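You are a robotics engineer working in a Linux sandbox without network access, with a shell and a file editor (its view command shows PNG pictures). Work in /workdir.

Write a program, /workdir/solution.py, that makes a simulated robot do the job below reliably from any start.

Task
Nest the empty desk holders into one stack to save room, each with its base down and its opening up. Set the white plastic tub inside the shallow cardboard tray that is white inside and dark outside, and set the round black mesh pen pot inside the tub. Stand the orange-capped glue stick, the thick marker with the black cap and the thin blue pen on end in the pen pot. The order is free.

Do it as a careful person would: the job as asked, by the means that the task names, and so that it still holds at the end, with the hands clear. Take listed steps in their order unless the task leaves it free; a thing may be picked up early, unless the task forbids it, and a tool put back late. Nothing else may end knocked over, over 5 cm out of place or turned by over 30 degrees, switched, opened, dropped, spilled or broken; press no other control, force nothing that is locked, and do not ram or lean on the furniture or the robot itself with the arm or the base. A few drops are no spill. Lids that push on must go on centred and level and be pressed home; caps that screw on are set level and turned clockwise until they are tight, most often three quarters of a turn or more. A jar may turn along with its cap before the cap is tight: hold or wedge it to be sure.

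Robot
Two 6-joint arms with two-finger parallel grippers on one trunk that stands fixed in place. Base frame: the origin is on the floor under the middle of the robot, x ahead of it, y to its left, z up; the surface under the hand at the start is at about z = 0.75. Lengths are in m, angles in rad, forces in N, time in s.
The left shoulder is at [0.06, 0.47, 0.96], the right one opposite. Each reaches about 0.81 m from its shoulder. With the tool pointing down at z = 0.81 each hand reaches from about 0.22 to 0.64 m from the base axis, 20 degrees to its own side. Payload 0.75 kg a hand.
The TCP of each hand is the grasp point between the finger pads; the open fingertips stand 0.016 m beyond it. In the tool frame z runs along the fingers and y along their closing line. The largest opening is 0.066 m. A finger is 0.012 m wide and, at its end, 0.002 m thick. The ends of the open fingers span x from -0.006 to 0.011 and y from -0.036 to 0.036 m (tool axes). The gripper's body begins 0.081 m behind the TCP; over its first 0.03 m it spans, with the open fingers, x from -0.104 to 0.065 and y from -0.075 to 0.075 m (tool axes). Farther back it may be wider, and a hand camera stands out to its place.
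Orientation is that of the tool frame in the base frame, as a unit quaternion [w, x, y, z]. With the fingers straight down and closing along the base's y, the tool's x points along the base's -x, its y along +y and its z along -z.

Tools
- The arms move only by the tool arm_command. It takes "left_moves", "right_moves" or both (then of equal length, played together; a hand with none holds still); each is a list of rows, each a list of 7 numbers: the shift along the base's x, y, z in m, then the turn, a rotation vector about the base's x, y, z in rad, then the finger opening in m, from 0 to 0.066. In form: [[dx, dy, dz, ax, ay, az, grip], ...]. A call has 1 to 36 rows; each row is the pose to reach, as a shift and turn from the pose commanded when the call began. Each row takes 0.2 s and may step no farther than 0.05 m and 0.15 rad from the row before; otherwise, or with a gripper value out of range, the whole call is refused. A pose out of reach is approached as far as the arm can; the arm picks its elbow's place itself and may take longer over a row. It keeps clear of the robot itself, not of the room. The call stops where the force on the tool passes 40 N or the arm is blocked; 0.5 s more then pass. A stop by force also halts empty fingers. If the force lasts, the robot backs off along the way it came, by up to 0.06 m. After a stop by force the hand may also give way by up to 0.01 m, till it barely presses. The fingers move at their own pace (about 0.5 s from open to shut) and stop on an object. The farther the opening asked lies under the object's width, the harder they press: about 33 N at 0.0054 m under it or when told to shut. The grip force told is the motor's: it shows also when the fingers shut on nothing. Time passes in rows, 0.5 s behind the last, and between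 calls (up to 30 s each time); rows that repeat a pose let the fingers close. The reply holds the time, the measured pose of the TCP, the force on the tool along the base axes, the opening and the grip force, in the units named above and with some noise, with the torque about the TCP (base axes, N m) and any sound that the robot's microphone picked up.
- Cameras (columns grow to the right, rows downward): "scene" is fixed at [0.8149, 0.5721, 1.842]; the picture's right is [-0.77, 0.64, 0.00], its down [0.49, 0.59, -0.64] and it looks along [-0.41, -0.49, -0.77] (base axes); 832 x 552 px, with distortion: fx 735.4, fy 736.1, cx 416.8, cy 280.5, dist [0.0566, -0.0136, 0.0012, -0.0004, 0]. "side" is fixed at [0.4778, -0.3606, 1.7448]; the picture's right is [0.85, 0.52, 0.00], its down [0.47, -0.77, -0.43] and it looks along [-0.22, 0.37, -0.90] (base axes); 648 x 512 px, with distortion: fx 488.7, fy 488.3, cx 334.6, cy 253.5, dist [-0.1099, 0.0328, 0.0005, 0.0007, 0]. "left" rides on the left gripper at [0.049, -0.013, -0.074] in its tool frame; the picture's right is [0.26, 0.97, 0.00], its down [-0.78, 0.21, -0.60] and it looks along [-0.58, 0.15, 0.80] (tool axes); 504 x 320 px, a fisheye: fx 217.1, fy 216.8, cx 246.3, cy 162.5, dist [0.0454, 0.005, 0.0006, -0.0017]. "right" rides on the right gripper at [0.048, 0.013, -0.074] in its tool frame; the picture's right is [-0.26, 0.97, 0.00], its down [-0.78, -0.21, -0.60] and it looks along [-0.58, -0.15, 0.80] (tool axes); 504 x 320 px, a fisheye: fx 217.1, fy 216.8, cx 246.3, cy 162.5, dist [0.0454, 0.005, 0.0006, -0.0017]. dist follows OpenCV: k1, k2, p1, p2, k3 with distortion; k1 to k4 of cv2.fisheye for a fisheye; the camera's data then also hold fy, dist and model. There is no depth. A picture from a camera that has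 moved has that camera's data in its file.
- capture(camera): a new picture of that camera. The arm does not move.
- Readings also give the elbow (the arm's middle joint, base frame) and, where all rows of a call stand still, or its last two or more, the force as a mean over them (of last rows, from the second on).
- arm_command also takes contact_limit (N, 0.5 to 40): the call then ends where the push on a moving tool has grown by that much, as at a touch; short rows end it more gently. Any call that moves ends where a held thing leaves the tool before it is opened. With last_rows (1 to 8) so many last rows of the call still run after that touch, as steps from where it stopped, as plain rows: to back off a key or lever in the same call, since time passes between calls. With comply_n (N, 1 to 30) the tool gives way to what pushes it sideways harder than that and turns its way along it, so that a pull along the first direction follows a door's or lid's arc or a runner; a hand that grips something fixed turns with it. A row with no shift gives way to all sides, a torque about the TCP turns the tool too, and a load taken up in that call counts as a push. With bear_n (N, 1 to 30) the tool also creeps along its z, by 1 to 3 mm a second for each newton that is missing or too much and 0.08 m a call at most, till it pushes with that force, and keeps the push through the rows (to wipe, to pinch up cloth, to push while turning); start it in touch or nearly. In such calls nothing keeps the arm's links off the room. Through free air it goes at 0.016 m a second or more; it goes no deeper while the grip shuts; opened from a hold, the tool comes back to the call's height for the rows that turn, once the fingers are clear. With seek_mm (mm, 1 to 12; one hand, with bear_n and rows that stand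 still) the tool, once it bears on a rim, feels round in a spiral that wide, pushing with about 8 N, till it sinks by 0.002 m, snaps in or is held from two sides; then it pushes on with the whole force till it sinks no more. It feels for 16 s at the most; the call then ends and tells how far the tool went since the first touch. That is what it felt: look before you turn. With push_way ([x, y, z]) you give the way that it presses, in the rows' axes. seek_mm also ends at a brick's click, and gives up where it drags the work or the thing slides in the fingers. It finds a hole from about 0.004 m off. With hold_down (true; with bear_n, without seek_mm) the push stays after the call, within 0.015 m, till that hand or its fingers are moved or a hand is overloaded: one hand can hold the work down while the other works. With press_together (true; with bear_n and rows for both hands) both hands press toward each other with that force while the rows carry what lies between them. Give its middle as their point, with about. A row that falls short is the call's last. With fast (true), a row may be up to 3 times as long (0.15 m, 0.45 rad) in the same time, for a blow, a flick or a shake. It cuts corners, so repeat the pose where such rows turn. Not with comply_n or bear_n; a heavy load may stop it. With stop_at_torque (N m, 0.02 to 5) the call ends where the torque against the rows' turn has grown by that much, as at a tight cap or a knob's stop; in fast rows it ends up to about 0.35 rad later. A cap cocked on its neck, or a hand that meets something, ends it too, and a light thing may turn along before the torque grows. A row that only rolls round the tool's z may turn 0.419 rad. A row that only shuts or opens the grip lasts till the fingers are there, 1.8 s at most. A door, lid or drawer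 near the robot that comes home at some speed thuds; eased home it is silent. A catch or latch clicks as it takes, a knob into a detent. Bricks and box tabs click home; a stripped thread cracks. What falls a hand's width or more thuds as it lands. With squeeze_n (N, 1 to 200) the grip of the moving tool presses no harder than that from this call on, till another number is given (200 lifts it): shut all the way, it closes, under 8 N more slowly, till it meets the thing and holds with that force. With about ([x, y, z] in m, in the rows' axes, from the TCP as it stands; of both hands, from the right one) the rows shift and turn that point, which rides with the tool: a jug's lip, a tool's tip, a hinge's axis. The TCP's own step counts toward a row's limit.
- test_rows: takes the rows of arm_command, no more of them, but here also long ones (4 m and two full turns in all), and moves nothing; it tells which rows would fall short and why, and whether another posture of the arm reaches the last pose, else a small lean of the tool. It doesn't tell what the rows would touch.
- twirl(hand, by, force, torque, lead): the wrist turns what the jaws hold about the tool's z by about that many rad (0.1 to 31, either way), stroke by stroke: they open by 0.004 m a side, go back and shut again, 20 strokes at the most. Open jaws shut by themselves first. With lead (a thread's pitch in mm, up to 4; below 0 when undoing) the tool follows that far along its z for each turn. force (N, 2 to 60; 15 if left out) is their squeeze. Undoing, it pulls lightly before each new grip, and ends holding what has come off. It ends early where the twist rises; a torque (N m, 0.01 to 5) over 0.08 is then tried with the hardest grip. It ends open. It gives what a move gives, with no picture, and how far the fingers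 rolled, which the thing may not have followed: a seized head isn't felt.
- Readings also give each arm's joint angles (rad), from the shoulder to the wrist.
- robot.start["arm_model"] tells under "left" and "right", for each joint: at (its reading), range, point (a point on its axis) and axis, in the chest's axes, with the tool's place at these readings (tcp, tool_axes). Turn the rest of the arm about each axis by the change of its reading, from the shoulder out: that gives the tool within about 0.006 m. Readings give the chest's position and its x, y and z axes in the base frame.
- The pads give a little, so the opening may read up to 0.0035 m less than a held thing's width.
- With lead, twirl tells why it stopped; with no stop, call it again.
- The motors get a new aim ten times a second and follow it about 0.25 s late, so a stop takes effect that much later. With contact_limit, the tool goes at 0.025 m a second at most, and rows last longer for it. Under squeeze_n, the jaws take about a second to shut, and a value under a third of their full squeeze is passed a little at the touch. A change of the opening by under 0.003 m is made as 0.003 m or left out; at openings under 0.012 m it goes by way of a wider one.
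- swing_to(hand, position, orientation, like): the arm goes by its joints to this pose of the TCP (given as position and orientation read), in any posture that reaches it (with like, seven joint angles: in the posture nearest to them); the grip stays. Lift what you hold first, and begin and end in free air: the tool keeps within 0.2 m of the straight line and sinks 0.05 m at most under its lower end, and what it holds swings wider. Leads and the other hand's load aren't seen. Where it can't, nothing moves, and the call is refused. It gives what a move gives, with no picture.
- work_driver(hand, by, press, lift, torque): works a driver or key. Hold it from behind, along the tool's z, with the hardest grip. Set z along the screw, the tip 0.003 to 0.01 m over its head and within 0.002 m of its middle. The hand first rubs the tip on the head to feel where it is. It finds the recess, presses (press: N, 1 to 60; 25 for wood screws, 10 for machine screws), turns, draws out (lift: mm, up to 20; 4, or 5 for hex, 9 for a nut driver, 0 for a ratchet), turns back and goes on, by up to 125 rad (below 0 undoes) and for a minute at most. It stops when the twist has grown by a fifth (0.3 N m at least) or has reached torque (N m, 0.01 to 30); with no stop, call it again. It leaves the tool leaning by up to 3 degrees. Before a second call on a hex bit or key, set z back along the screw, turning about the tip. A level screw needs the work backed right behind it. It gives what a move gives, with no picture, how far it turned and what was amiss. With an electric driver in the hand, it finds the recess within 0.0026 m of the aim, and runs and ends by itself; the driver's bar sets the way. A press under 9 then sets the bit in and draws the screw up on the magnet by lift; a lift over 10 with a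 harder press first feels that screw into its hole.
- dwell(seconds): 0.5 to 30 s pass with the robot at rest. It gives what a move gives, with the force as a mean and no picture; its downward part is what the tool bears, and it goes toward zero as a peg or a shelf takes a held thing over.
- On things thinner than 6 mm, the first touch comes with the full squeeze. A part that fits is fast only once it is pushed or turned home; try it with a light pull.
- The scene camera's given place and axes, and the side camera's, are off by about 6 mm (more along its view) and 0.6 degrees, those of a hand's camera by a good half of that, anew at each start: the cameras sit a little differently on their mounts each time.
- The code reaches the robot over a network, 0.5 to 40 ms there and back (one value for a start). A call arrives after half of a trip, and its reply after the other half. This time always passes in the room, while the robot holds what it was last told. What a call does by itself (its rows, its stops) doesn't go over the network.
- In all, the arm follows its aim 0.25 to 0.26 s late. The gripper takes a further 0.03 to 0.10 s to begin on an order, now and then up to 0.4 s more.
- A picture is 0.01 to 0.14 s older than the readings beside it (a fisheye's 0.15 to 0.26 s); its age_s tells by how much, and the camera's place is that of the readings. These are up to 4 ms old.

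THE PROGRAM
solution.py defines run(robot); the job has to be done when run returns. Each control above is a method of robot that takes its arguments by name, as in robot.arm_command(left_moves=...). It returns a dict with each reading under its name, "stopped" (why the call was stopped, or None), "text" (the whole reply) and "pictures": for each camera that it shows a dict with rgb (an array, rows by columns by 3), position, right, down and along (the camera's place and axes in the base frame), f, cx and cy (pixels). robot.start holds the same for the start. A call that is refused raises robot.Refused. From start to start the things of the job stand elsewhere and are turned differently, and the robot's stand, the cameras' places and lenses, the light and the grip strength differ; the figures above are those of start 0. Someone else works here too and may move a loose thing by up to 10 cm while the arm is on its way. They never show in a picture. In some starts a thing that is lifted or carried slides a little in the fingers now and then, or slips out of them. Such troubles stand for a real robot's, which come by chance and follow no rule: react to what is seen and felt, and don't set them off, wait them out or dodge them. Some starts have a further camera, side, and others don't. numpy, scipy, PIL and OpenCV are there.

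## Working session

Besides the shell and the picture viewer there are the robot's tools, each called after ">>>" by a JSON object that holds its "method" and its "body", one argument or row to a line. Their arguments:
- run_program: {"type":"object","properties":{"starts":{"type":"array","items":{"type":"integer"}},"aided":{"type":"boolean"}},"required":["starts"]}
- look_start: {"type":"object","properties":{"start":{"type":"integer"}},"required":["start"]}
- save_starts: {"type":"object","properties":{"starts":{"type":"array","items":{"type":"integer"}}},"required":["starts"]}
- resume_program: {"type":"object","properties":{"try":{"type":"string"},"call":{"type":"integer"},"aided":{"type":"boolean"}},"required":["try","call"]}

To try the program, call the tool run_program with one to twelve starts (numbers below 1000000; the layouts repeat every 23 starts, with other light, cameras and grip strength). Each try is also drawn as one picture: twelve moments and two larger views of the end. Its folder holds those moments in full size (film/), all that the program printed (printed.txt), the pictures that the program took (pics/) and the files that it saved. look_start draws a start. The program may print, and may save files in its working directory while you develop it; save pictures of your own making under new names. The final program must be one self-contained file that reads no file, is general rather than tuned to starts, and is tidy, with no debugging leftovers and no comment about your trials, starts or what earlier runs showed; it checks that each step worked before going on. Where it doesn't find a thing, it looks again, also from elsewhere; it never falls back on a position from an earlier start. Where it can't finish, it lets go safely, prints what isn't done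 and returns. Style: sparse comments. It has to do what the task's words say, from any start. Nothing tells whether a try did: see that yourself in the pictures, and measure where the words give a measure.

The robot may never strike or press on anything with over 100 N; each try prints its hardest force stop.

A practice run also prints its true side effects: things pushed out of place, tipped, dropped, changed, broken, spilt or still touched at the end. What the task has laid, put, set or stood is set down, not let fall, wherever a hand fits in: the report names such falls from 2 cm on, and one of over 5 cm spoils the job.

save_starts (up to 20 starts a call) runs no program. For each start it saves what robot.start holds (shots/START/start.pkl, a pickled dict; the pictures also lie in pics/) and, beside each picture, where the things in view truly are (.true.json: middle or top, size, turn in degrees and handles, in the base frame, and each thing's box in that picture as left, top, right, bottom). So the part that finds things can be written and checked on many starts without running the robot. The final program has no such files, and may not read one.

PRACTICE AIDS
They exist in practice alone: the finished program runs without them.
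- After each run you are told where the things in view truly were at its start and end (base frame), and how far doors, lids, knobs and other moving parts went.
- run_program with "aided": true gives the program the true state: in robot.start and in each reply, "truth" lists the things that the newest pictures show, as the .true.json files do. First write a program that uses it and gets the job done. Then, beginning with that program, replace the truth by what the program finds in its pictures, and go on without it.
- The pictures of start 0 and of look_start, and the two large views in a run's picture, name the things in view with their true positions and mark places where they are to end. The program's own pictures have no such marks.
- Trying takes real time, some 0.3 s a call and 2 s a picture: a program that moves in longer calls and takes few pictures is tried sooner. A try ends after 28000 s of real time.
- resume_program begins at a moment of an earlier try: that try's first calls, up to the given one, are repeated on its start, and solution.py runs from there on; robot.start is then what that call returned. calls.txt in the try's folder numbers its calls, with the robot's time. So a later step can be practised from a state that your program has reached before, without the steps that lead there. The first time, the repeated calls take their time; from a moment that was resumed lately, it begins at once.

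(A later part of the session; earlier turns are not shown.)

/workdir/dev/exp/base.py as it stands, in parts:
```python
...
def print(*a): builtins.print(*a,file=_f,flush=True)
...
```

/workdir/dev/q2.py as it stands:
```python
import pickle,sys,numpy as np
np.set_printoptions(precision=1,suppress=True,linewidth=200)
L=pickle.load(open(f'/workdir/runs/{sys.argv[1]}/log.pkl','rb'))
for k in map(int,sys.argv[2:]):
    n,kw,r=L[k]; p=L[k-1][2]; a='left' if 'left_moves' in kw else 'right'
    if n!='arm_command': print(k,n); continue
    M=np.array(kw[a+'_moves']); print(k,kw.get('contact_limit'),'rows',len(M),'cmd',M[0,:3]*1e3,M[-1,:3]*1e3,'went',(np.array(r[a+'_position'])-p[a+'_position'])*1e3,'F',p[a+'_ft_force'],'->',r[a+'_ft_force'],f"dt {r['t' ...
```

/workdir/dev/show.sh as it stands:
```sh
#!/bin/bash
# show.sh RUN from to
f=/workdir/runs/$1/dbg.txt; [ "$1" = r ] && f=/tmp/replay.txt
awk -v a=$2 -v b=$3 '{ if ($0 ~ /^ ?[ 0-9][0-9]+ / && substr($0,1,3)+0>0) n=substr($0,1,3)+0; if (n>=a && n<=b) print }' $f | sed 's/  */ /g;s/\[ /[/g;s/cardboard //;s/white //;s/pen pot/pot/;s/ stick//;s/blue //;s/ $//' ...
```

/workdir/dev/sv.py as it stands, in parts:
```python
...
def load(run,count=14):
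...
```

>>> {"method": "run_program", "body": {
  "starts": [75,77,78,87,70],
  "aided": true
}}

```text
start 75: the program ran to its end; ended at 237 s after 101 calls; force stops 0; side effects: pen pot was dropped, not set down; pen pot was let fall 6 cm into its place; picture: runs/013_start75/film.png
truly, at the start (base frame, m): white tub middle [0.462, -0.169, 0.8], turned -177.0 degrees; cardboard tray top [0.48, 0.033, 0.751], turned -87.0 degrees; pen pot middle [0.281, 0.237, 0.799], turned -124.0 degrees; white tub top [0.462, -0.169, 0.753], turned -177.0 degrees; glue stick middle [0.515, 0.273, 0.798], turned 84.0 degrees; pen pot top [0.281, 0.237, 0.754], turned -124.0 degrees; marker pen middle [0.53, 0.214, 0.759], turned 21.0 degrees; pen middle [0.392, 0.377, 0.755], turned -5.0 degrees; paper scrap middle [0.489, -0.46, 0.751], turned -127.0 degrees; paper scrap middle [0.469, -0.446, 0.752], turned 163.0 degrees; third printed page middle [0.367, -0.845, 0.75], its own corners [[0.466, -0.662, 0.75], [0.25, -0.673, 0.75], [0.268, -1.028, 0.754], [0.483, -1.018, 0.752]], 100% lying open; second printed page middle [0.369, -0.847, 0.751], its own corners [[0.47, -0.665, 0.75], [0.254, -0.673, 0.75], [0.268, -1.029, 0.754], [0.484, -1.021, 0.752]], 100% lying open; first printed page middle [0.368, -0.848, 0.751], its own corners [[0.468, -0.666, 0.751], [0.253, -0.675, 0.751], [0.268, -1.03, 0.755], [0.484, -1.021, 0.753]], 100% lying open; paper scrap middle [0.492, -0.437, 0.753], turned -168.0 degrees; loose job slip middle [0.304, 0.488, 0.751], its own corners [[0.266, 0.539, 0.75], [0.268, 0.434, 0.75], [0.342, 0.436, 0.75], [0.34, 0.541, 0.75]], 100% lying open; rubber stamp middle [0.493, 0.434, 0.789], turned -97.0 degrees
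truly, at the end (base frame, m): white tub middle [0.439, -0.013, 0.802], turned -170.0 degrees; cardboard tray top [0.481, 0.033, 0.751], turned -87.0 degrees; pen pot middle [0.34, 0.116, 0.829], turned -101.0 degrees; white tub top [0.439, -0.013, 0.754], turned -170.0 degrees; glue stick middle [0.515, 0.273, 0.798], turned 84.0 degrees; pen pot top [0.339, 0.141, 0.792], turned -101.0 degrees; marker pen middle [0.53, 0.214, 0.759], turned 21.0 degrees; pen middle [0.392, 0.377, 0.755], turned -5.0 degrees; loose job slip middle [0.304, 0.488, 0.751], its own corners [[0.266, 0.539, 0.75], [0.268, 0.434, 0.75], [0.342, 0.436, 0.75], [0.34, 0.541, 0.75]], 100% lying open; ink pad middle [0.456, 0.541, 0.757], turned -85.0 degrees; rubber stamp middle [0.493, 0.434, 0.789], turned -97.0 degrees; paper scrap middle [0.469, -0.446, 0.752], turned 163.0 degrees; paper scrap middle [0.489, -0.46, 0.751], turned -127.0 degrees; paper scrap middle [0.492, -0.437, 0.753], turned -168.0 degrees; paper scrap middle [0.486, -0.399, 0.752], turned -178.0 degrees; ink pad lid middle [0.53, 0.548, 0.755], turned to 178.0 degrees (shut 0.0, open 178.0)
truly, parts that move: stapler arm turns from 0 (shut) to 5 (open) degrees: -0 at the start, -0 to -0 on the way, -0 at the end; ink pad lid turns from 0 (shut) to 178 (open) degrees: 178 at the start, 178 to 178 on the way, 178 at the end; punch lever turns from 0 (shut) to 17 (open) degrees: -0 at the start, -0 to -0 on the way, -0 at the end
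Setback: the pen pot slipped out of the fingers.
Setback: the pen pot is out of reach.
Setback: the pen pot is out of reach.
Setback: the pen pot is out of reach.
Setback: the pen pot is out of reach.
Setback: the pen pot is out of reach.
Setback: the pen pot is out of reach.
Setback: the pen pot is out of reach.
Setback: the pen pot is out of reach.
Setback: the pen pot is out of reach.
Setback: the pen pot is out of reach.
Setback: the pen pot is out of reach.
Not done: the pen pot isn't seen in the white tub.
Not done: the glue stick isn't seen in the pen pot.
Not done: the marker isn't seen in the pen pot.
Not done: the blue pen isn't seen in the pen pot.

start 77: the program ran to its end; ended at 508 s after 269 calls; force stops 0; side effects: none; picture: runs/013_start77/film.png
truly, at the start (base frame, m): white tub middle [0.388, -0.231, 0.8], turned 178.0 degrees; cardboard tray top [0.425, -0.032, 0.751], turned -92.0 degrees; pen pot middle [0.305, 0.272, 0.799], turned -58.0 degrees; white tub top [0.388, -0.231, 0.753], turned 178.0 degrees; glue stick middle [0.52, 0.259, 0.798], turned 81.0 degrees; pen pot top [0.305, 0.272, 0.754], turned -58.0 degrees; marker pen middle [0.52, 0.146, 0.759], turned 19.0 degrees; pen middle [0.424, 0.321, 0.755], turned 94.0 degrees; cardboard tray middle [0.417, -0.029, 0.773], turned -92.0 degrees; rubber stamp middle [0.475, 0.366, 0.789], turned -102.0 degrees; slip pad middle [0.591, 0.262, 0.754], turned -87.0 degrees; loose job slip middle [0.293, 0.462, 0.751], its own corners [[0.26, 0.517, 0.75], [0.253, 0.413, 0.75], [0.327, 0.407, 0.75], [0.334, 0.512, 0.75]], 100% lying open; ink pad middle [0.449, 0.476, 0.757], turned -90.0 degrees; ink pad lid middle [0.523, 0.476, 0.755], turned to 178.0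 degrees (shut 0.0, open 178.0); loose order slip middle [0.603, 0.436, 0.75], its own corners [[0.567, 0.489, 0.75], [0.565, 0.384, 0.75], [0.639, 0.382, 0.75], [0.641, 0.487, 0.75]], 100% lying open; paper scrap middle [0.392, -0.437, 0.752], turned 177.0 degrees
truly, at the end (base frame, m): white tub middle [0.395, -0.027, 0.802], turned 177.0 degrees; cardboard tray top [0.425, -0.031, 0.751], turned -92.0 degrees; pen pot middle [0.356, -0.025, 0.804], turned -103.0 degrees; white tub top [0.395, -0.027, 0.754], turned 177.0 degrees; glue stick middle [0.365, -0.03, 0.807], turned 60.0 degrees; pen pot top [0.356, -0.025, 0.759], turned -103.0 degrees; marker pen middle [0.353, -0.007, 0.826], turned -153.0 degrees; pen middle [0.356, -0.046, 0.822], turned 167.0 degrees; paper scrap middle [0.37, -0.482, 0.752], turned 158.0 degrees; loose job slip middle [0.293, 0.462, 0.751], its own corners [[0.26, 0.517, 0.75], [0.253, 0.413, 0.75], [0.327, 0.407, 0.75], [0.334, 0.512, 0.75]], 100% lying open; paper scrap middle [0.389, -0.499, 0.751], turned -132.0 degrees; paper scrap middle [0.394, -0.476, 0.753], turned -173.0 degrees; paper scrap middle [0.392, -0.437, 0.752], turned 177.0 degrees; ink pad middle [0.449, 0.476, 0.757], turned -90.0 degrees; rubber stamp middle [0.475, 0.366, 0.789], turned -102.0 degrees; stapler arm middle [0.553, -0.581, 0.79], turned to -0.0 degrees (shut 0.0, open 5.0)
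truly, parts that move: ink pad lid turns from 0 (shut) to 178 (open) degrees: 178 at the start, 178 to 178 on the way, 178 at the end; stapler arm turns from 0 (shut) to 5 (open) degrees: -0 at the start, -0 to -0 on the way, -0 at the end; punch lever turns from 0 (shut) to 17 (open) degrees: -0 at the start, -0 to -0 on the way, -0 at the end; punch pins slides from 0 (shut) to 9 (open) mm: -0 at the start, -0 to -0 on the way, -0 at the end

start 78: the program ran to its end; ended at 464 s after 247 calls; force stops 0; side effects: none; picture: runs/013_start78/film.png
truly, at the start (base frame, m): white tub middle [0.42, -0.197, 0.8], turned 178.0 degrees; cardboard tray top [0.456, 0.002, 0.751], turned -92.0 degrees; pen pot middle [0.243, 0.333, 0.799], turned 82.0 degrees; white tub top [0.42, -0.197, 0.753], turned 178.0 degrees; glue stick middle [0.361, 0.303, 0.798], turned -109.0 degrees; pen pot top [0.243, 0.333, 0.754], turned 82.0 degrees; marker pen middle [0.593, 0.188, 0.759], turned -22.0 degrees; pen middle [0.441, 0.276, 0.755], turned 104.0 degrees; cardboard tray middle [0.448, 0.005, 0.773], turned -92.0 degrees; rubber stamp middle [0.503, 0.401, 0.789], turned -102.0 degrees; loose job slip middle [0.322, 0.504, 0.751], its own corners [[0.288, 0.559, 0.75], [0.281, 0.454, 0.75], [0.355, 0.449, 0.75], [0.362, 0.554, 0.75]], 100% lying open; ink pad middle [0.477, 0.511, 0.757], turned -90.0 degrees; slip pad middle [0.621, 0.297, 0.754], turned -87.0 degrees
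truly, at the end (base frame, m): white tub middle [0.43, 0.008, 0.802], turned 178.0 degrees; cardboard tray top [0.456, 0.002, 0.751], turned -92.0 degrees; pen pot middle [0.39, 0.012, 0.804], turned 123.0 degrees; white tub top [0.43, 0.008, 0.754], turned 178.0 degrees; glue stick middle [0.393, -0.002, 0.807], turned -131.0 degrees; pen pot top [0.39, 0.012, 0.759], turned 123.0 degrees; marker pen middle [0.375, 0.008, 0.824], turned 57.0 degrees; pen middle [0.383, 0.023, 0.819], turned 13.0 degrees; loose job slip middle [0.322, 0.504, 0.751], its own corners [[0.288, 0.559, 0.75], [0.281, 0.454, 0.75], [0.355, 0.449, 0.75], [0.362, 0.554, 0.75]], 100% lying open; paper scrap middle [0.404, -0.44, 0.752], turned 158.0 degrees; paper scrap middle [0.423, -0.456, 0.751], turned -132.0 degrees; paper scrap middle [0.428, -0.433, 0.753], turned -173.0 degrees; ink pad middle [0.477, 0.511, 0.757], turned -90.0 degrees; paper scrap middle [0.426, -0.395, 0.752], turned 177.0 degrees; rubber stamp middle [0.503, 0.401, 0.789], turned -102.0 degrees; stapler arm middle [0.588, -0.537, 0.79], turned to -0.0 degrees (shut 0.0, open 5.0)
truly, parts that move: ink pad lid turns from 0 (shut) to 178 (open) degrees: 178 at the start, 178 to 178 on the way, 178 at the end; stapler arm turns from 0 (shut) to 5 (open) degrees: -0 at the start, -0 to -0 on the way, -0 at the end; staple carrier turns from 0 (shut) to 10 (open) degrees: -0 at the start, -0 to -0 on the way, -0 at the end; staple magazine slides from 0 (shut) to 60 (open) mm: 0 at the start, 0 to 0 on the way, 0 at the end; punch lever turns from 0 (shut) to 17 (open) degrees: -0 at the start, -0 to -0 on the way, -0 at the end; punch pins slides from 0 (shut) to 9 (open) mm: -0 at the start, -0 to -0 on the way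, -0 at the end
Setback: the marker slipped out of the fingers.

start 87: the program ran to its end; ended at 688 s after 352 calls; force stops 0; side effects: none; picture: runs/013_start87/film.png
truly, at the start (base frame, m): white tub middle [0.444, -0.325, 0.8], turned 172.0 degrees; cardboard tray top [0.538, -0.072, 0.751], turned 87.0 degrees; pen pot middle [0.283, 0.141, 0.799], turned -17.0 degrees; white tub top [0.444, -0.325, 0.753], turned 172.0 degrees; glue stick middle [0.511, 0.186, 0.798], turned -176.0 degrees; pen pot top [0.283, 0.141, 0.754], turned -17.0 degrees; marker pen middle [0.616, 0.112, 0.759], turned 18.0 degrees; pen middle [0.462, 0.243, 0.755], turned -13.0 degrees; cardboard tray middle [0.546, -0.075, 0.773], turned 87.0 degrees; paper scrap middle [0.436, -0.483, 0.752], turned 175.0 degrees; paper scrap middle [0.437, -0.522, 0.753], turned -175.0 degrees; paper scrap middle [0.413, -0.528, 0.752], turned 156.0 degrees; paper scrap middle [0.431, -0.544, 0.751], turned -134.0 degrees
truly, at the end (base frame, m): white tub middle [0.512, -0.039, 0.802], turned 179.0 degrees; cardboard tray top [0.538, -0.072, 0.751], turned 87.0 degrees; pen pot middle [0.473, -0.033, 0.804], turned -88.0 degrees; white tub top [0.512, -0.039, 0.754], turned 179.0 degrees; glue stick middle [0.484, -0.043, 0.807], turned 132.0 degrees; pen pot top [0.473, -0.033, 0.759], turned -88.0 degrees; marker pen middle [0.461, -0.017, 0.826], turned -36.0 degrees; pen middle [0.445, -0.035, 0.829], turned -32.0 degrees; paper scrap middle [0.413, -0.528, 0.752], turned 156.0 degrees; paper scrap middle [0.431, -0.544, 0.751], turned -134.0 degrees; paper scrap middle [0.437, -0.522, 0.753], turned -175.0 degrees; loose job slip middle [0.367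, 0.419, 0.751], its own corners [[0.336, 0.475, 0.75], [0.325, 0.371, 0.75], [0.398, 0.363, 0.75], [0.409, 0.467, 0.75]], 100% lying open; paper scrap middle [0.436, -0.483, 0.752], turned 175.0 degrees; ink pad middle [0.523, 0.432, 0.757], turned -92.0 degrees; stapler arm middle [0.593, -0.632, 0.79], turned to -0.0 degrees (shut 0.0, open 5.0); staple magazine middle [0.594, -0.616, 0.774], slid to 0.0 (shut 0.0, open 0.06)
truly, parts that move: ink pad lid turns from 0 (shut) to 178 (open) degrees: 178 at the start, 178 to 178 on the way, 178 at the end; stapler arm turns from 0 (shut) to 5 (open) degrees: -0 at the start, -0 to -0 on the way, -0 at the end; staple carrier turns from 0 (shut) to 10 (open) degrees: -0 at the start, -0 to -0 on the way, -0 at the end; punch lever turns from 0 (shut) to 17 (open) degrees: -0 at the start, -0 to -0 on the way, -0 at the end; punch pins slides from 0 (shut) to 9 (open) mm: -0 at the start, -0 to -0 on the way, -0 at the end; staple magazine slides from 0 (shut) to 60 (open) mm: 0 at the start, 0 to 0 on the way, 0 at the end
Setback: no way to set the pen pot into the white tub.
Setback: no way to set the pen pot into the white tub.
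Setback: the left arm was stopped.

start 70: the program ran to its end; ended at 547 s after 287 calls; force stops 0; side effects: none; picture: runs/013_start70/film.png
truly, at the start (base frame, m): white tub middle [0.313, -0.397, 0.8], turned -2.0 degrees; cardboard tray top [0.417, -0.127, 0.751], turned -97.0 degrees; pen pot middle [0.285, 0.212, 0.799], turned -111.0 degrees; white tub top [0.313, -0.397, 0.753], turned -2.0 degrees; glue stick middle [0.502, 0.137, 0.798], turned 147.0 degrees; pen pot top [0.285, 0.212, 0.754], turned -111.0 degrees; marker pen middle [0.566, 0.05, 0.759], turned 0.0 degrees; pen middle [0.445, 0.202, 0.755], turned 172.0 degrees; rubber stamp middle [0.499, 0.266, 0.789], turned -107.0 degrees; loose job slip middle [0.322, 0.344, 0.751], its own corners [[0.294, 0.402, 0.75], [0.278, 0.298, 0.75], [0.351, 0.287, 0.75], [0.367, 0.391, 0.75]], 100% lying open; ink pad middle [0.483, 0.377, 0.757], turned -95.0 degrees; slip pad middle [0.607, 0.152, 0.754], turned -92.0 degrees; cardboard tray middle [0.409, -0.124, 0.773], turned -97.0 degrees; ink pad lid middle [0.556, 0.371, 0.755], turned to 178.0 degrees (shut 0.0, open 178.0); loose order slip middle [0.628, 0.292, 0.75], its own corners [[0.597, 0.348, 0.75], [0.586, 0.244, 0.75], [0.66, 0.236, 0.75], [0.671, 0.341, 0.75]], 100% lying open
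truly, at the end (base frame, m): white tub middle [0.374, -0.086, 0.802], turned -7.0 degrees; cardboard tray top [0.417, -0.127, 0.751], turned -97.0 degrees; pen pot middle [0.338, -0.078, 0.804], turned -108.0 degrees; white tub top [0.374, -0.086, 0.754], turned -7.0 degrees; glue stick middle [0.343, -0.088, 0.807], turned 128.0 degrees; pen pot top [0.338, -0.078, 0.759], turned -108.0 degrees; marker pen middle [0.331, -0.061, 0.826], turned -130.0 degrees; pen middle [0.357, -0.071, 0.83], turned 13.0 degrees; paper scrap middle [0.346, -0.56, 0.752], turned 172.0 degrees; paper scrap middle [0.321, -0.603, 0.752], turned 153.0 degrees; paper scrap middle [0.345, -0.599, 0.753], turned -178.0 degrees; paper scrap middle [0.338, -0.621, 0.751], turned -137.0 degrees; loose job slip middle [0.322, 0.344, 0.751], its own corners [[0.294, 0.402, 0.75], [0.278, 0.298, 0.75], [0.351, 0.287, 0.75], [0.367, 0.391, 0.75]], 100% lying open; stapler arm middle [0.495, -0.717, 0.79], turned to -0.0 degrees (shut 0.0, open 5.0); ink pad middle [0.483, 0.377, 0.757], turned -95.0 degrees; staple magazine middle [0.497, -0.701, 0.774], slid to 0.0 (shut 0.0, open 0.06)
truly, parts that move: ink pad lid turns from 0 (shut) to 178 (open) degrees: 178 at the start, 178 to 178 on the way, 178 at the end; stapler arm turns from 0 (shut) to 5 (open) degrees: -0 at the start, -0 to -0 on the way, -0 at the end; staple magazine slides from 0 (shut) to 60 (open) mm: 0 at the start, 0 to 0 on the way, 0 at the end; staple carrier turns from 0 (shut) to 10 (open) degrees: -0 at the start, -0 to -0 on the way, -0 at the end; punch lever turns from 0 (shut) to 17 (open) degrees: -0 at the start, -0 to -0 on the way, -0 at the end; punch pins slides from 0 (shut) to 9 (open) mm: -0 at the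 start, -0 to -0 on the way, -0 at the end
Setback: the marker didn't come to rest in the pen pot.
Setback: the blue pen slipped out of the fingers.
```

```bash
cd /workdir/dev; ./show.sh 013_start75 62 92 150 | grep -v "best_grasp None" | head -32; python3 q2.py 013_start75 $(grep STOP ../runs/013_start75/dbg.txt | head -1 | cut -c1-3)
```

```text
 62 track True tray @[471 44 773] lean 0 sup 0.51/0.60 err [-1 9 0] tilt 0
 62 track True tub @[434 10 802] lean 0 sup 1.30/1.42 err [0 2 0] tilt 0
 62 fetch === pot
 62 best_grasp 0.9 [299 274 838] h176 t1 camhi
 63 go l [299 274 898] h176 t1 camhi e[-1 -1 3] 0.8d w45.9
 64 track True pot @[281 239 800] lean 0 sup 0.59/0.81 err [0 2 1] tilt 0
 64 best_grasp 1.3 [296 276 838] h-97 t0 camlow
 65 slide l [296 276 876] h-97 t0 camlow e[1 -1 0] 0.2d w45.9
 66 track True pot @[281 240 800] lean 0 sup 0.59/0.74 err [0 3 1] tilt 0
 66 best_grasp 1.0 [296 276 838] h-130 t0 camhi
 67 slide l [296 276 868] h-130 t0 camhi e[0 1 0] 0.3d w45.9
 69 advance l [296 276 838] h-130 t0 camhi e[-1 -1 0] 0.2d w45.9 lag[1, 0]
 71 slide l [295 275 878] h-122 t1 camhi e[-1 1 -1] 0.3d w2.4
 72 go r [459 -101 991] h115 t45 camlow e[0 0 -2] 0.7d w66.0
 73 STOP stopped in row 16 (left hand): the held thing left the tool; the commanded pose is now the measured one
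 74 TROUBLE go the pot slipped out of the fingers
 74 find pot
 75 go r [300 -520 1080] h0 t0 camlow e[-2 2 2] 0.4d w66.0
 76 go l [301 54 1030] h7 t15 camlow e[1 -1 1] 0.3d w65.6
 78 go l [380 124 1030] h-83 t15 camlow e[-2 1 -3] 0.6d w65.6
 80 go l [459 214 962] h-113 t45 camlow e[2 0 3] 0.2d w65.6
 82 go l [319 225 962] h-68 t45 camlow e[-1 0 -9] 1.1d w65.6
 83 seek True pot @[355 112 792] lean 90 sup 0.67/1.52 err [15 -4 -37] tilt 33
 83 find pot @[355 112 792] lean 90 sup 0.67/1.52 err [15 -4 -37] tilt 33
 83 fetch === pot
 83 TROUBLE fetch the pot is out of reach
 83 fetch === pot
 83 TROUBLE fetch the pot is out of reach
 83 fetch === pot
 83 TROUBLE fetch the pot is out of reach
 83 fetch === pot
 83 TROUBLE fetch the pot is out of reach
73 None rows 20 cmd [-0.6  0.4 18.9] [  79.2 -230.8   86.2] went [  69.7 -188.6   91.4] F [0.9, -1.1, -11.0] -> [5.6, -8.4, 3.7] dt 4.3 stopped in row 16 (left hand): the held thing left the tool; the commanded pose is now the measured one
```

View /workdir/runs/013_start75/film.png

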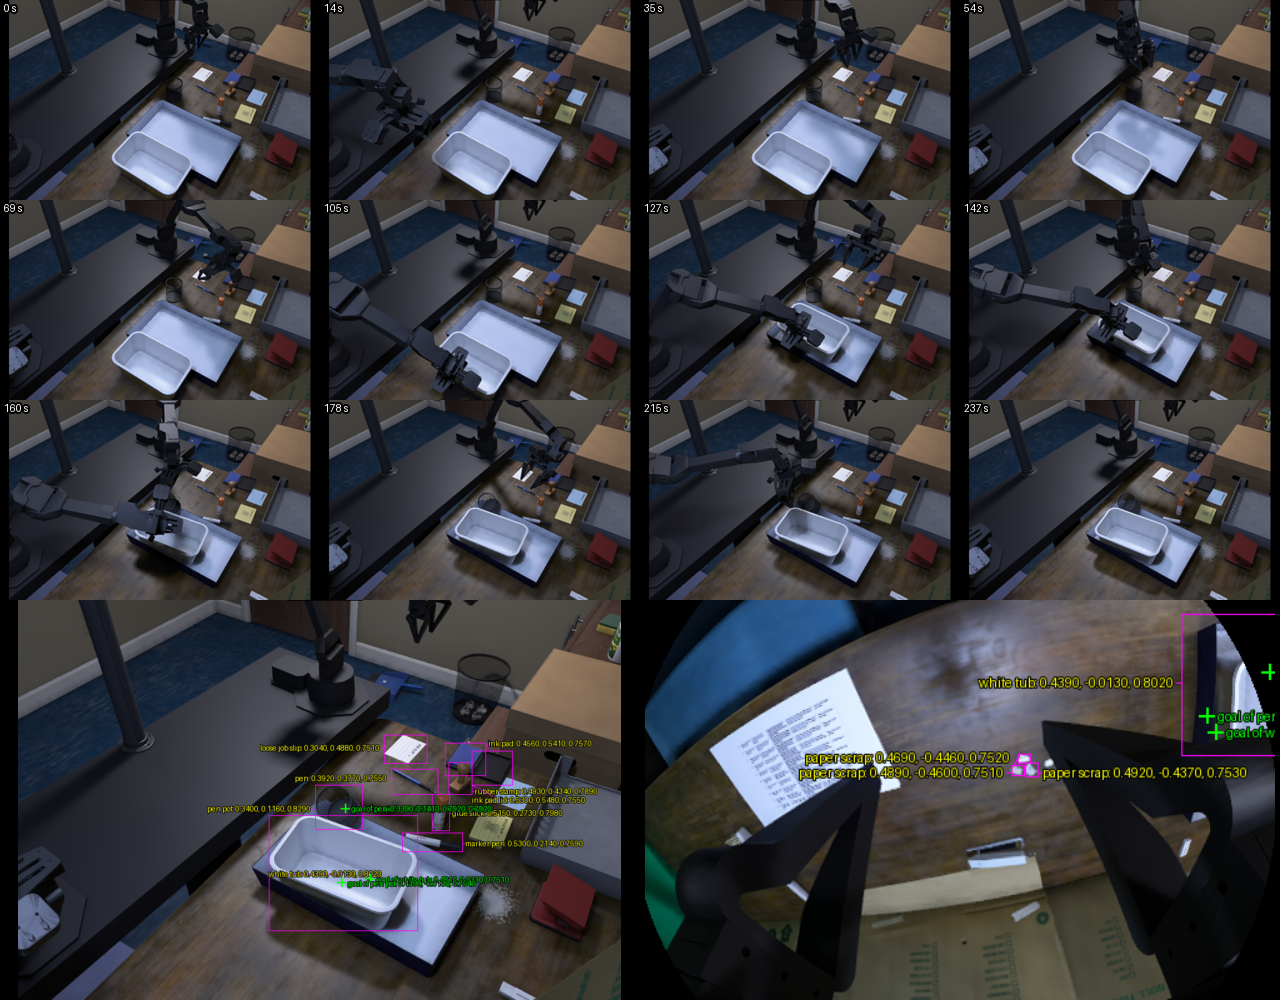

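```bash
cd /workdir/dev; cat > slips.py <<'EOF'
import pickle,sys,glob,numpy as np
np.set_printoptions(precision=0,suppress=True,linewidth=200)
for d in sum([sorted(glob.glob(f'/workdir/runs/{p}*')) for p in sys.argv[1:]],[]):
    try: L=pickle.load(open(d+'/log.pkl','rb'))
    except Exception: continue
    g={}; out=[]
    for k,(n,kw,r) in enumerate(L):
        if n!='arm_command': continue
        for a in('left','right'):
            if a+'_moves' not in kw: continue
            o=kw[a+'_moves'][-1][6]; w=r[a+'_grip_width']*1e3; p=np.array(r[a+'_position'])*1e3
            if o==0 and a not in g: g[a]=(r['t'],p,w,k)
            elif a in g and (o>0 or 'left the' in (r['stopped'] or '')):
                t,p0,w0,k0=g.pop(a)
                if o==0: out.append(f"SLIP call {k} w{w0:.1f} dt {r['t']-t:.1f} (call began {L[k-1][2]['t']-t:.1f}) moved {p-p0} {r['stopped'][11:17]}/{len(kw[a+'_moves'])} snd {'thud' in r['text']}")
                else: out.append(f'{w0:.0f}')
    print(d[-11:],*out)
EOF
python3 slips.py 00 01 | cut -c1-250
```

```text
/003_start2
004_start13
004_start20
004_start24
/004_start3
/004_start4
/004_start7
/005_start7
006_start20 10 2 0 9 8
/006_start7 10
/007_start7 6 2 24 16 8
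008_start46
008_start47
008_start51
008_start52
008_start54
008_start57
008_start59
008_start62
008_start64
008_start68
009_start70 5
010_start70 5 SLIP call 61 w9.6 dt 2.2 (call began 0.0) moved [-2.  2. 34.] row 5 /5 snd False 10 23 26 0 0 0
010_start71 6 2 24 0 0 8
010_start72 4 2 2 23 0 0 2 16 7
010_start73 6 3 23 8
011_start70 5 5 5 24 16
011_start71 6 3 23 23 16 11
011_start72 6 2 23 23 16 8
011_start73 7 3 23 19 0 11
012_start74 5 3 24 19 8
012_start75 5 2 24 16 10
012_start76 6 2 24 16 8
012_start77 5 3 23 0 11
012_start78 6 3 24 SLIP call 142 w15.6 dt 7.4 (call began 4.6) moved [ -1.   1. 184.] row 8 /36 snd False 0 0 16 8
012_start79 6 2 23 17 8
013_start70 6 3 24 16 SLIP call 223 w8.1 dt 10.7 (call began 8.4) moved [ -5.   1. 150.] row 7 /36 snd False 0 8
013_start75 5 SLIP call 73 w2.4 dt 11.7 (call began 7.4) moved [  69. -188.  131.] row 16/20 snd False 0
013_start77 5 4 23 15 15 11
013_start78 6 3 24 SLIP call 145 w15.6 dt 5.7 (call began 3.9) moved [  2.  -1. 118.] row 4 /36 snd False 0 16 8
013_start87 7 8 8 SLIP call 152 w8.4 dt 2.9 (call began 1.9) moved [ 2. -1. 47.] row 1 /8 snd False 4 23 16 15 10
```

```bash
cd /workdir/dev; ./show.sh 012_start75 62 80 130 | tail -n +3 | head -14; grep "TROUBLE\|===\|STOP" ../runs/013_start70/dbg.txt ../runs/013_start87/dbg.txt -h | sed 's/  */ /g' | cut -c1-90
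```

```text
 62 fetch === pot
 62 best_grasp 0.9 [256 211 838] h-46 t12 camlow
 63 go l [256 211 898] h-46 t12 camlow e[0 0 3] 0.3d w45.9
 64 track True pot @[280 239 800] lean 0 sup 0.66/0.86 err [-1 2 1] tilt 0
 64 best_grasp 1.3 [252 211 839] h-46 t12 camlow
 65 slide l [252 211 877] h-46 t12 camlow e[1 -1 0] 0.3d w45.9
 66 track True pot @[279 239 800] lean 0 sup 0.60/0.79 err [-2 2 1] tilt 0
 66 best_grasp 1.0 [252 211 839] h-47 t12 camlow
 67 slide l [252 212 869] h-47 t12 camlow e[0 0 0] 0.5d w45.9
 69 advance l [252 211 839] h-47 t12 camlow e[0 0 0] 0.3d w45.9 lag[1, 0]
 71 slide l [252 212 878] h-46 t12 camlow e[-2 1 0] 0.3d w2.4
 72 go r [459 -102 991] h115 t45 camlow e[-2 -2 -5] 0.5d w66.0
 73 go l [355 5 971] h-88 t12 camlow e[1 0 -2] 0.7d w2.4
 75 track True tub @[437 9 802] lean 0 sup 1.02/1.18 err [2 2 0] tilt 0
 32 fetch === white tub
 73 fetch === pen pot
105 fetch === glue stick
140 fetch === marker
176 TROUBLE deliver the marker didn't come to rest in the pen pot
208 fetch === blue pen
223 STOP stopped in row 7 (left hand): the held thing left the tool; the commanded pose is
224 TROUBLE go the blue pen slipped out of the fingers
233 fetch === blue pen
277 review ===
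 32 fetch === white tub
 62 fetch === pen pot
 75 TROUBLE deliver no way to set the pen pot into the white tub
 75 put_back ===
 94 fetch === pen pot
122 TROUBLE deliver no way to set the pen pot into the white tub
122 put_back ===
142 fetch === pen pot
152 STOP stopped in row 1 (left hand): the held thing left the tool; the commanded pose is
152 TROUBLE slide the left arm was stopped
160 fetch === pen pot
192 fetch === glue stick
228 fetch === marker
240 put_back ===
259 fetch === marker
299 fetch === blue pen
341 review ===
```

```bash
cd /workdir/dev; ./show.sh 013_start87 62 192 140 | grep "best_grasp\|inspect\|slide l.* w[0-9]\.\|TROUBLE" | awk '!/best_grasp/ || c++%3==2' | head -24; echo; ./show.sh 013_start70 152 200 140 | grep "inspect\|advance\|TROUBLE\|go r\|track"
```

```text
 64 best_grasp 5.5 [299 178 838] h158 t36 camhi
 71 slide l [300 179 878] h157 t36 camhi e[0 -1 2] 0.4d w8.4
 75 inspect True pot @[470 -56 929] lean 15 sup 0.92/1.08 err [-1 -4 1] tilt 15 hold [-11 -41 35] [0.39, 0.14, -0.91]
 75 TROUBLE deliver no way to set the pot into the tub
 94 best_grasp 5.3 [231 153 838] h90 t36 camhi
103 slide l [299 179 878] h135 t36 camhi e[2 -2 5] 0.9d w7.9
108 inspect True pot @[471 -47 925] lean 6 sup 0.79/1.08 err [-2 -2 0] tilt 12 hold [-17 -38 33] [0.5, 0.04, -0.86]
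112 inspect True pot @[470 -34 929] lean 5 sup 0.78/1.04 err [-3 -5 2] tilt 6 hold [-13 -36 34] [0.44, -0.0, -0.9]
113 slide l [437 -38 951] h-76 t26 camhi e[0 -2 -3] 0.6d w3.7
115 inspect True pot @[478 -34 909] lean 8 sup 0.97/1.10 err [2 -5 -1] tilt 6 hold [-14 -41 37] [0.44, 0.14, -0.89]
119 inspect True pot @[471 -32 931] lean 0 sup 0.89/1.03 err [2 -4 -1] tilt 2 hold [-14 -41 36] [0.44, 0.14, -0.89]
120 slide l [439 -42 960] h-83 t27 camhi e[0 -2 -6] 0.6d w3.7
122 inspect True pot @[472 -33 911] lean 0 sup 0.94/1.04 err [1 -4 0] tilt 2 hold [-14 -41 35] [0.43, 0.14, -0.89]
122 TROUBLE deliver no way to set the pot into the tub
142 best_grasp 5.5 [295 192 838] h135 t36 camhi
146 best_grasp 5.6 [296 192 839] h135 t36 camhi
152 TROUBLE slide the left arm was stopped
163 best_grasp 4.5 [252 119 838] h45 t24 camlow
174 inspect True pot @[473 -43 935] lean 1 sup 0.57/0.92 err [0 -3 2] tilt 1 hold [15 38 33] [-0.41, 0.01, -0.91]
177 inspect True pot @[471 -41 917] lean 2 sup 0.50/0.94 err [1 -3 6] tilt 1 hold [14 38 30] [-0.42, 0.04, -0.91]
188 inspect True pot @[471 -37 809] lean 2 sup 0.74/1.14 err [0 -4 3] tilt 3 hold [15 38 31] [-0.4, 0.04, -0.92]
192 best_grasp None

153 go r [238 -101 1040] h12 t30 camlow e[1 -2 0] 0.5d w65.5
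158 go r [352 -154 1040] h102 t30 camlow e[-2 -1 -4] 0.4d w65.5
159 track True pot @[341 -80 804] lean 0 sup 1.50/1.90 err [3 -2 0] tilt 0
159 inspect True marker @[324 -70 964] lean 2 sup 0.94/1.59 err [2 -2 4] tilt 89 hold [-34 0 30] [-0.94, 0.0, 0.33]
163 go r [196 -78 1011] h-3 t45 camlow e[0 2 1] 0.4d w65.5
164 track True pot @[341 -80 804] lean 0 sup 1.52/1.85 err [3 -2 0] tilt 0
164 inspect True marker @[322 -71 940] lean 0 sup 1.00/1.59 err [2 -1 5] tilt 91 hold [-35 0 30] [-0.94, 0.0, 0.34]
171 advance l [324 -56 878] h-93 t70 camhi e[-2 0 -4] 0.7d w15.5 lag[1, 0, 2, -2, 1, -4]
173 advance l [324 -56 846] h-93 t70 camhi e[0 -1 28] 0.2d w15.5 TOUCH lag[5]
175 track True pot @[341 -79 804] lean 0 sup 0.73/0.85 err [3 -1 0] tilt 0
175 inspect True marker @[323 -96 833] lean 19 sup 0.38/0.47 err [3 -24 7] tilt 91 hold [-26 -2 50] [-0.78, -0.02, 0.63]
176 TROUBLE deliver the marker didn't come to rest in the pot
180 go r [338 -186 1011] h86 t45 camlow e[0 -1 -5] 0.8d w65.5
181 track True pot @[341 -80 804] lean 0 sup 1.64/1.80 err [3 -2 0] tilt 0
181 inspect True marker @[333 -38 963] lean 18 sup 0.77/1.14 err [2 -3 4] tilt 73 hold [-38 -1 31] [-0.93, 0.01, 0.36]
182 go r [207 -65 1011] h-4 t45 camlow e[3 -1 2] 0.5d w65.5
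186 go r [305 -183 1011] h71 t45 camlow e[-2 -1 -6] 0.4d w65.5
187 track True pot @[341 -80 804] lean 0 sup 1.55/1.80 err [3 -2 0] tilt 0
187 inspect True marker @[332 -59 953] lean 1 sup 0.99/1.29 err [2 -2 5] tilt 89 hold [-37 -2 30] [-0.94, 0.01, 0.35]
191 go r [209 -32 1011] h-19 t45 camlow e[1 3 2] 0.8d w65.5
192 track True pot @[341 -80 804] lean 0 sup 1.47/1.81 err [3 -2 0] tilt 0
192 inspect True marker @[334 -61 944] lean 1 sup 0.99/1.41 err [3 -2 4] tilt 90 hold [-38 -2 31] [-0.94, -0.0, 0.34]
199 advance l [337 -44 880] h-108 t70 camhi e[-1 0 3] 0.4d w15.5 lag[0, 2, 0, -1, -2, 3]
```

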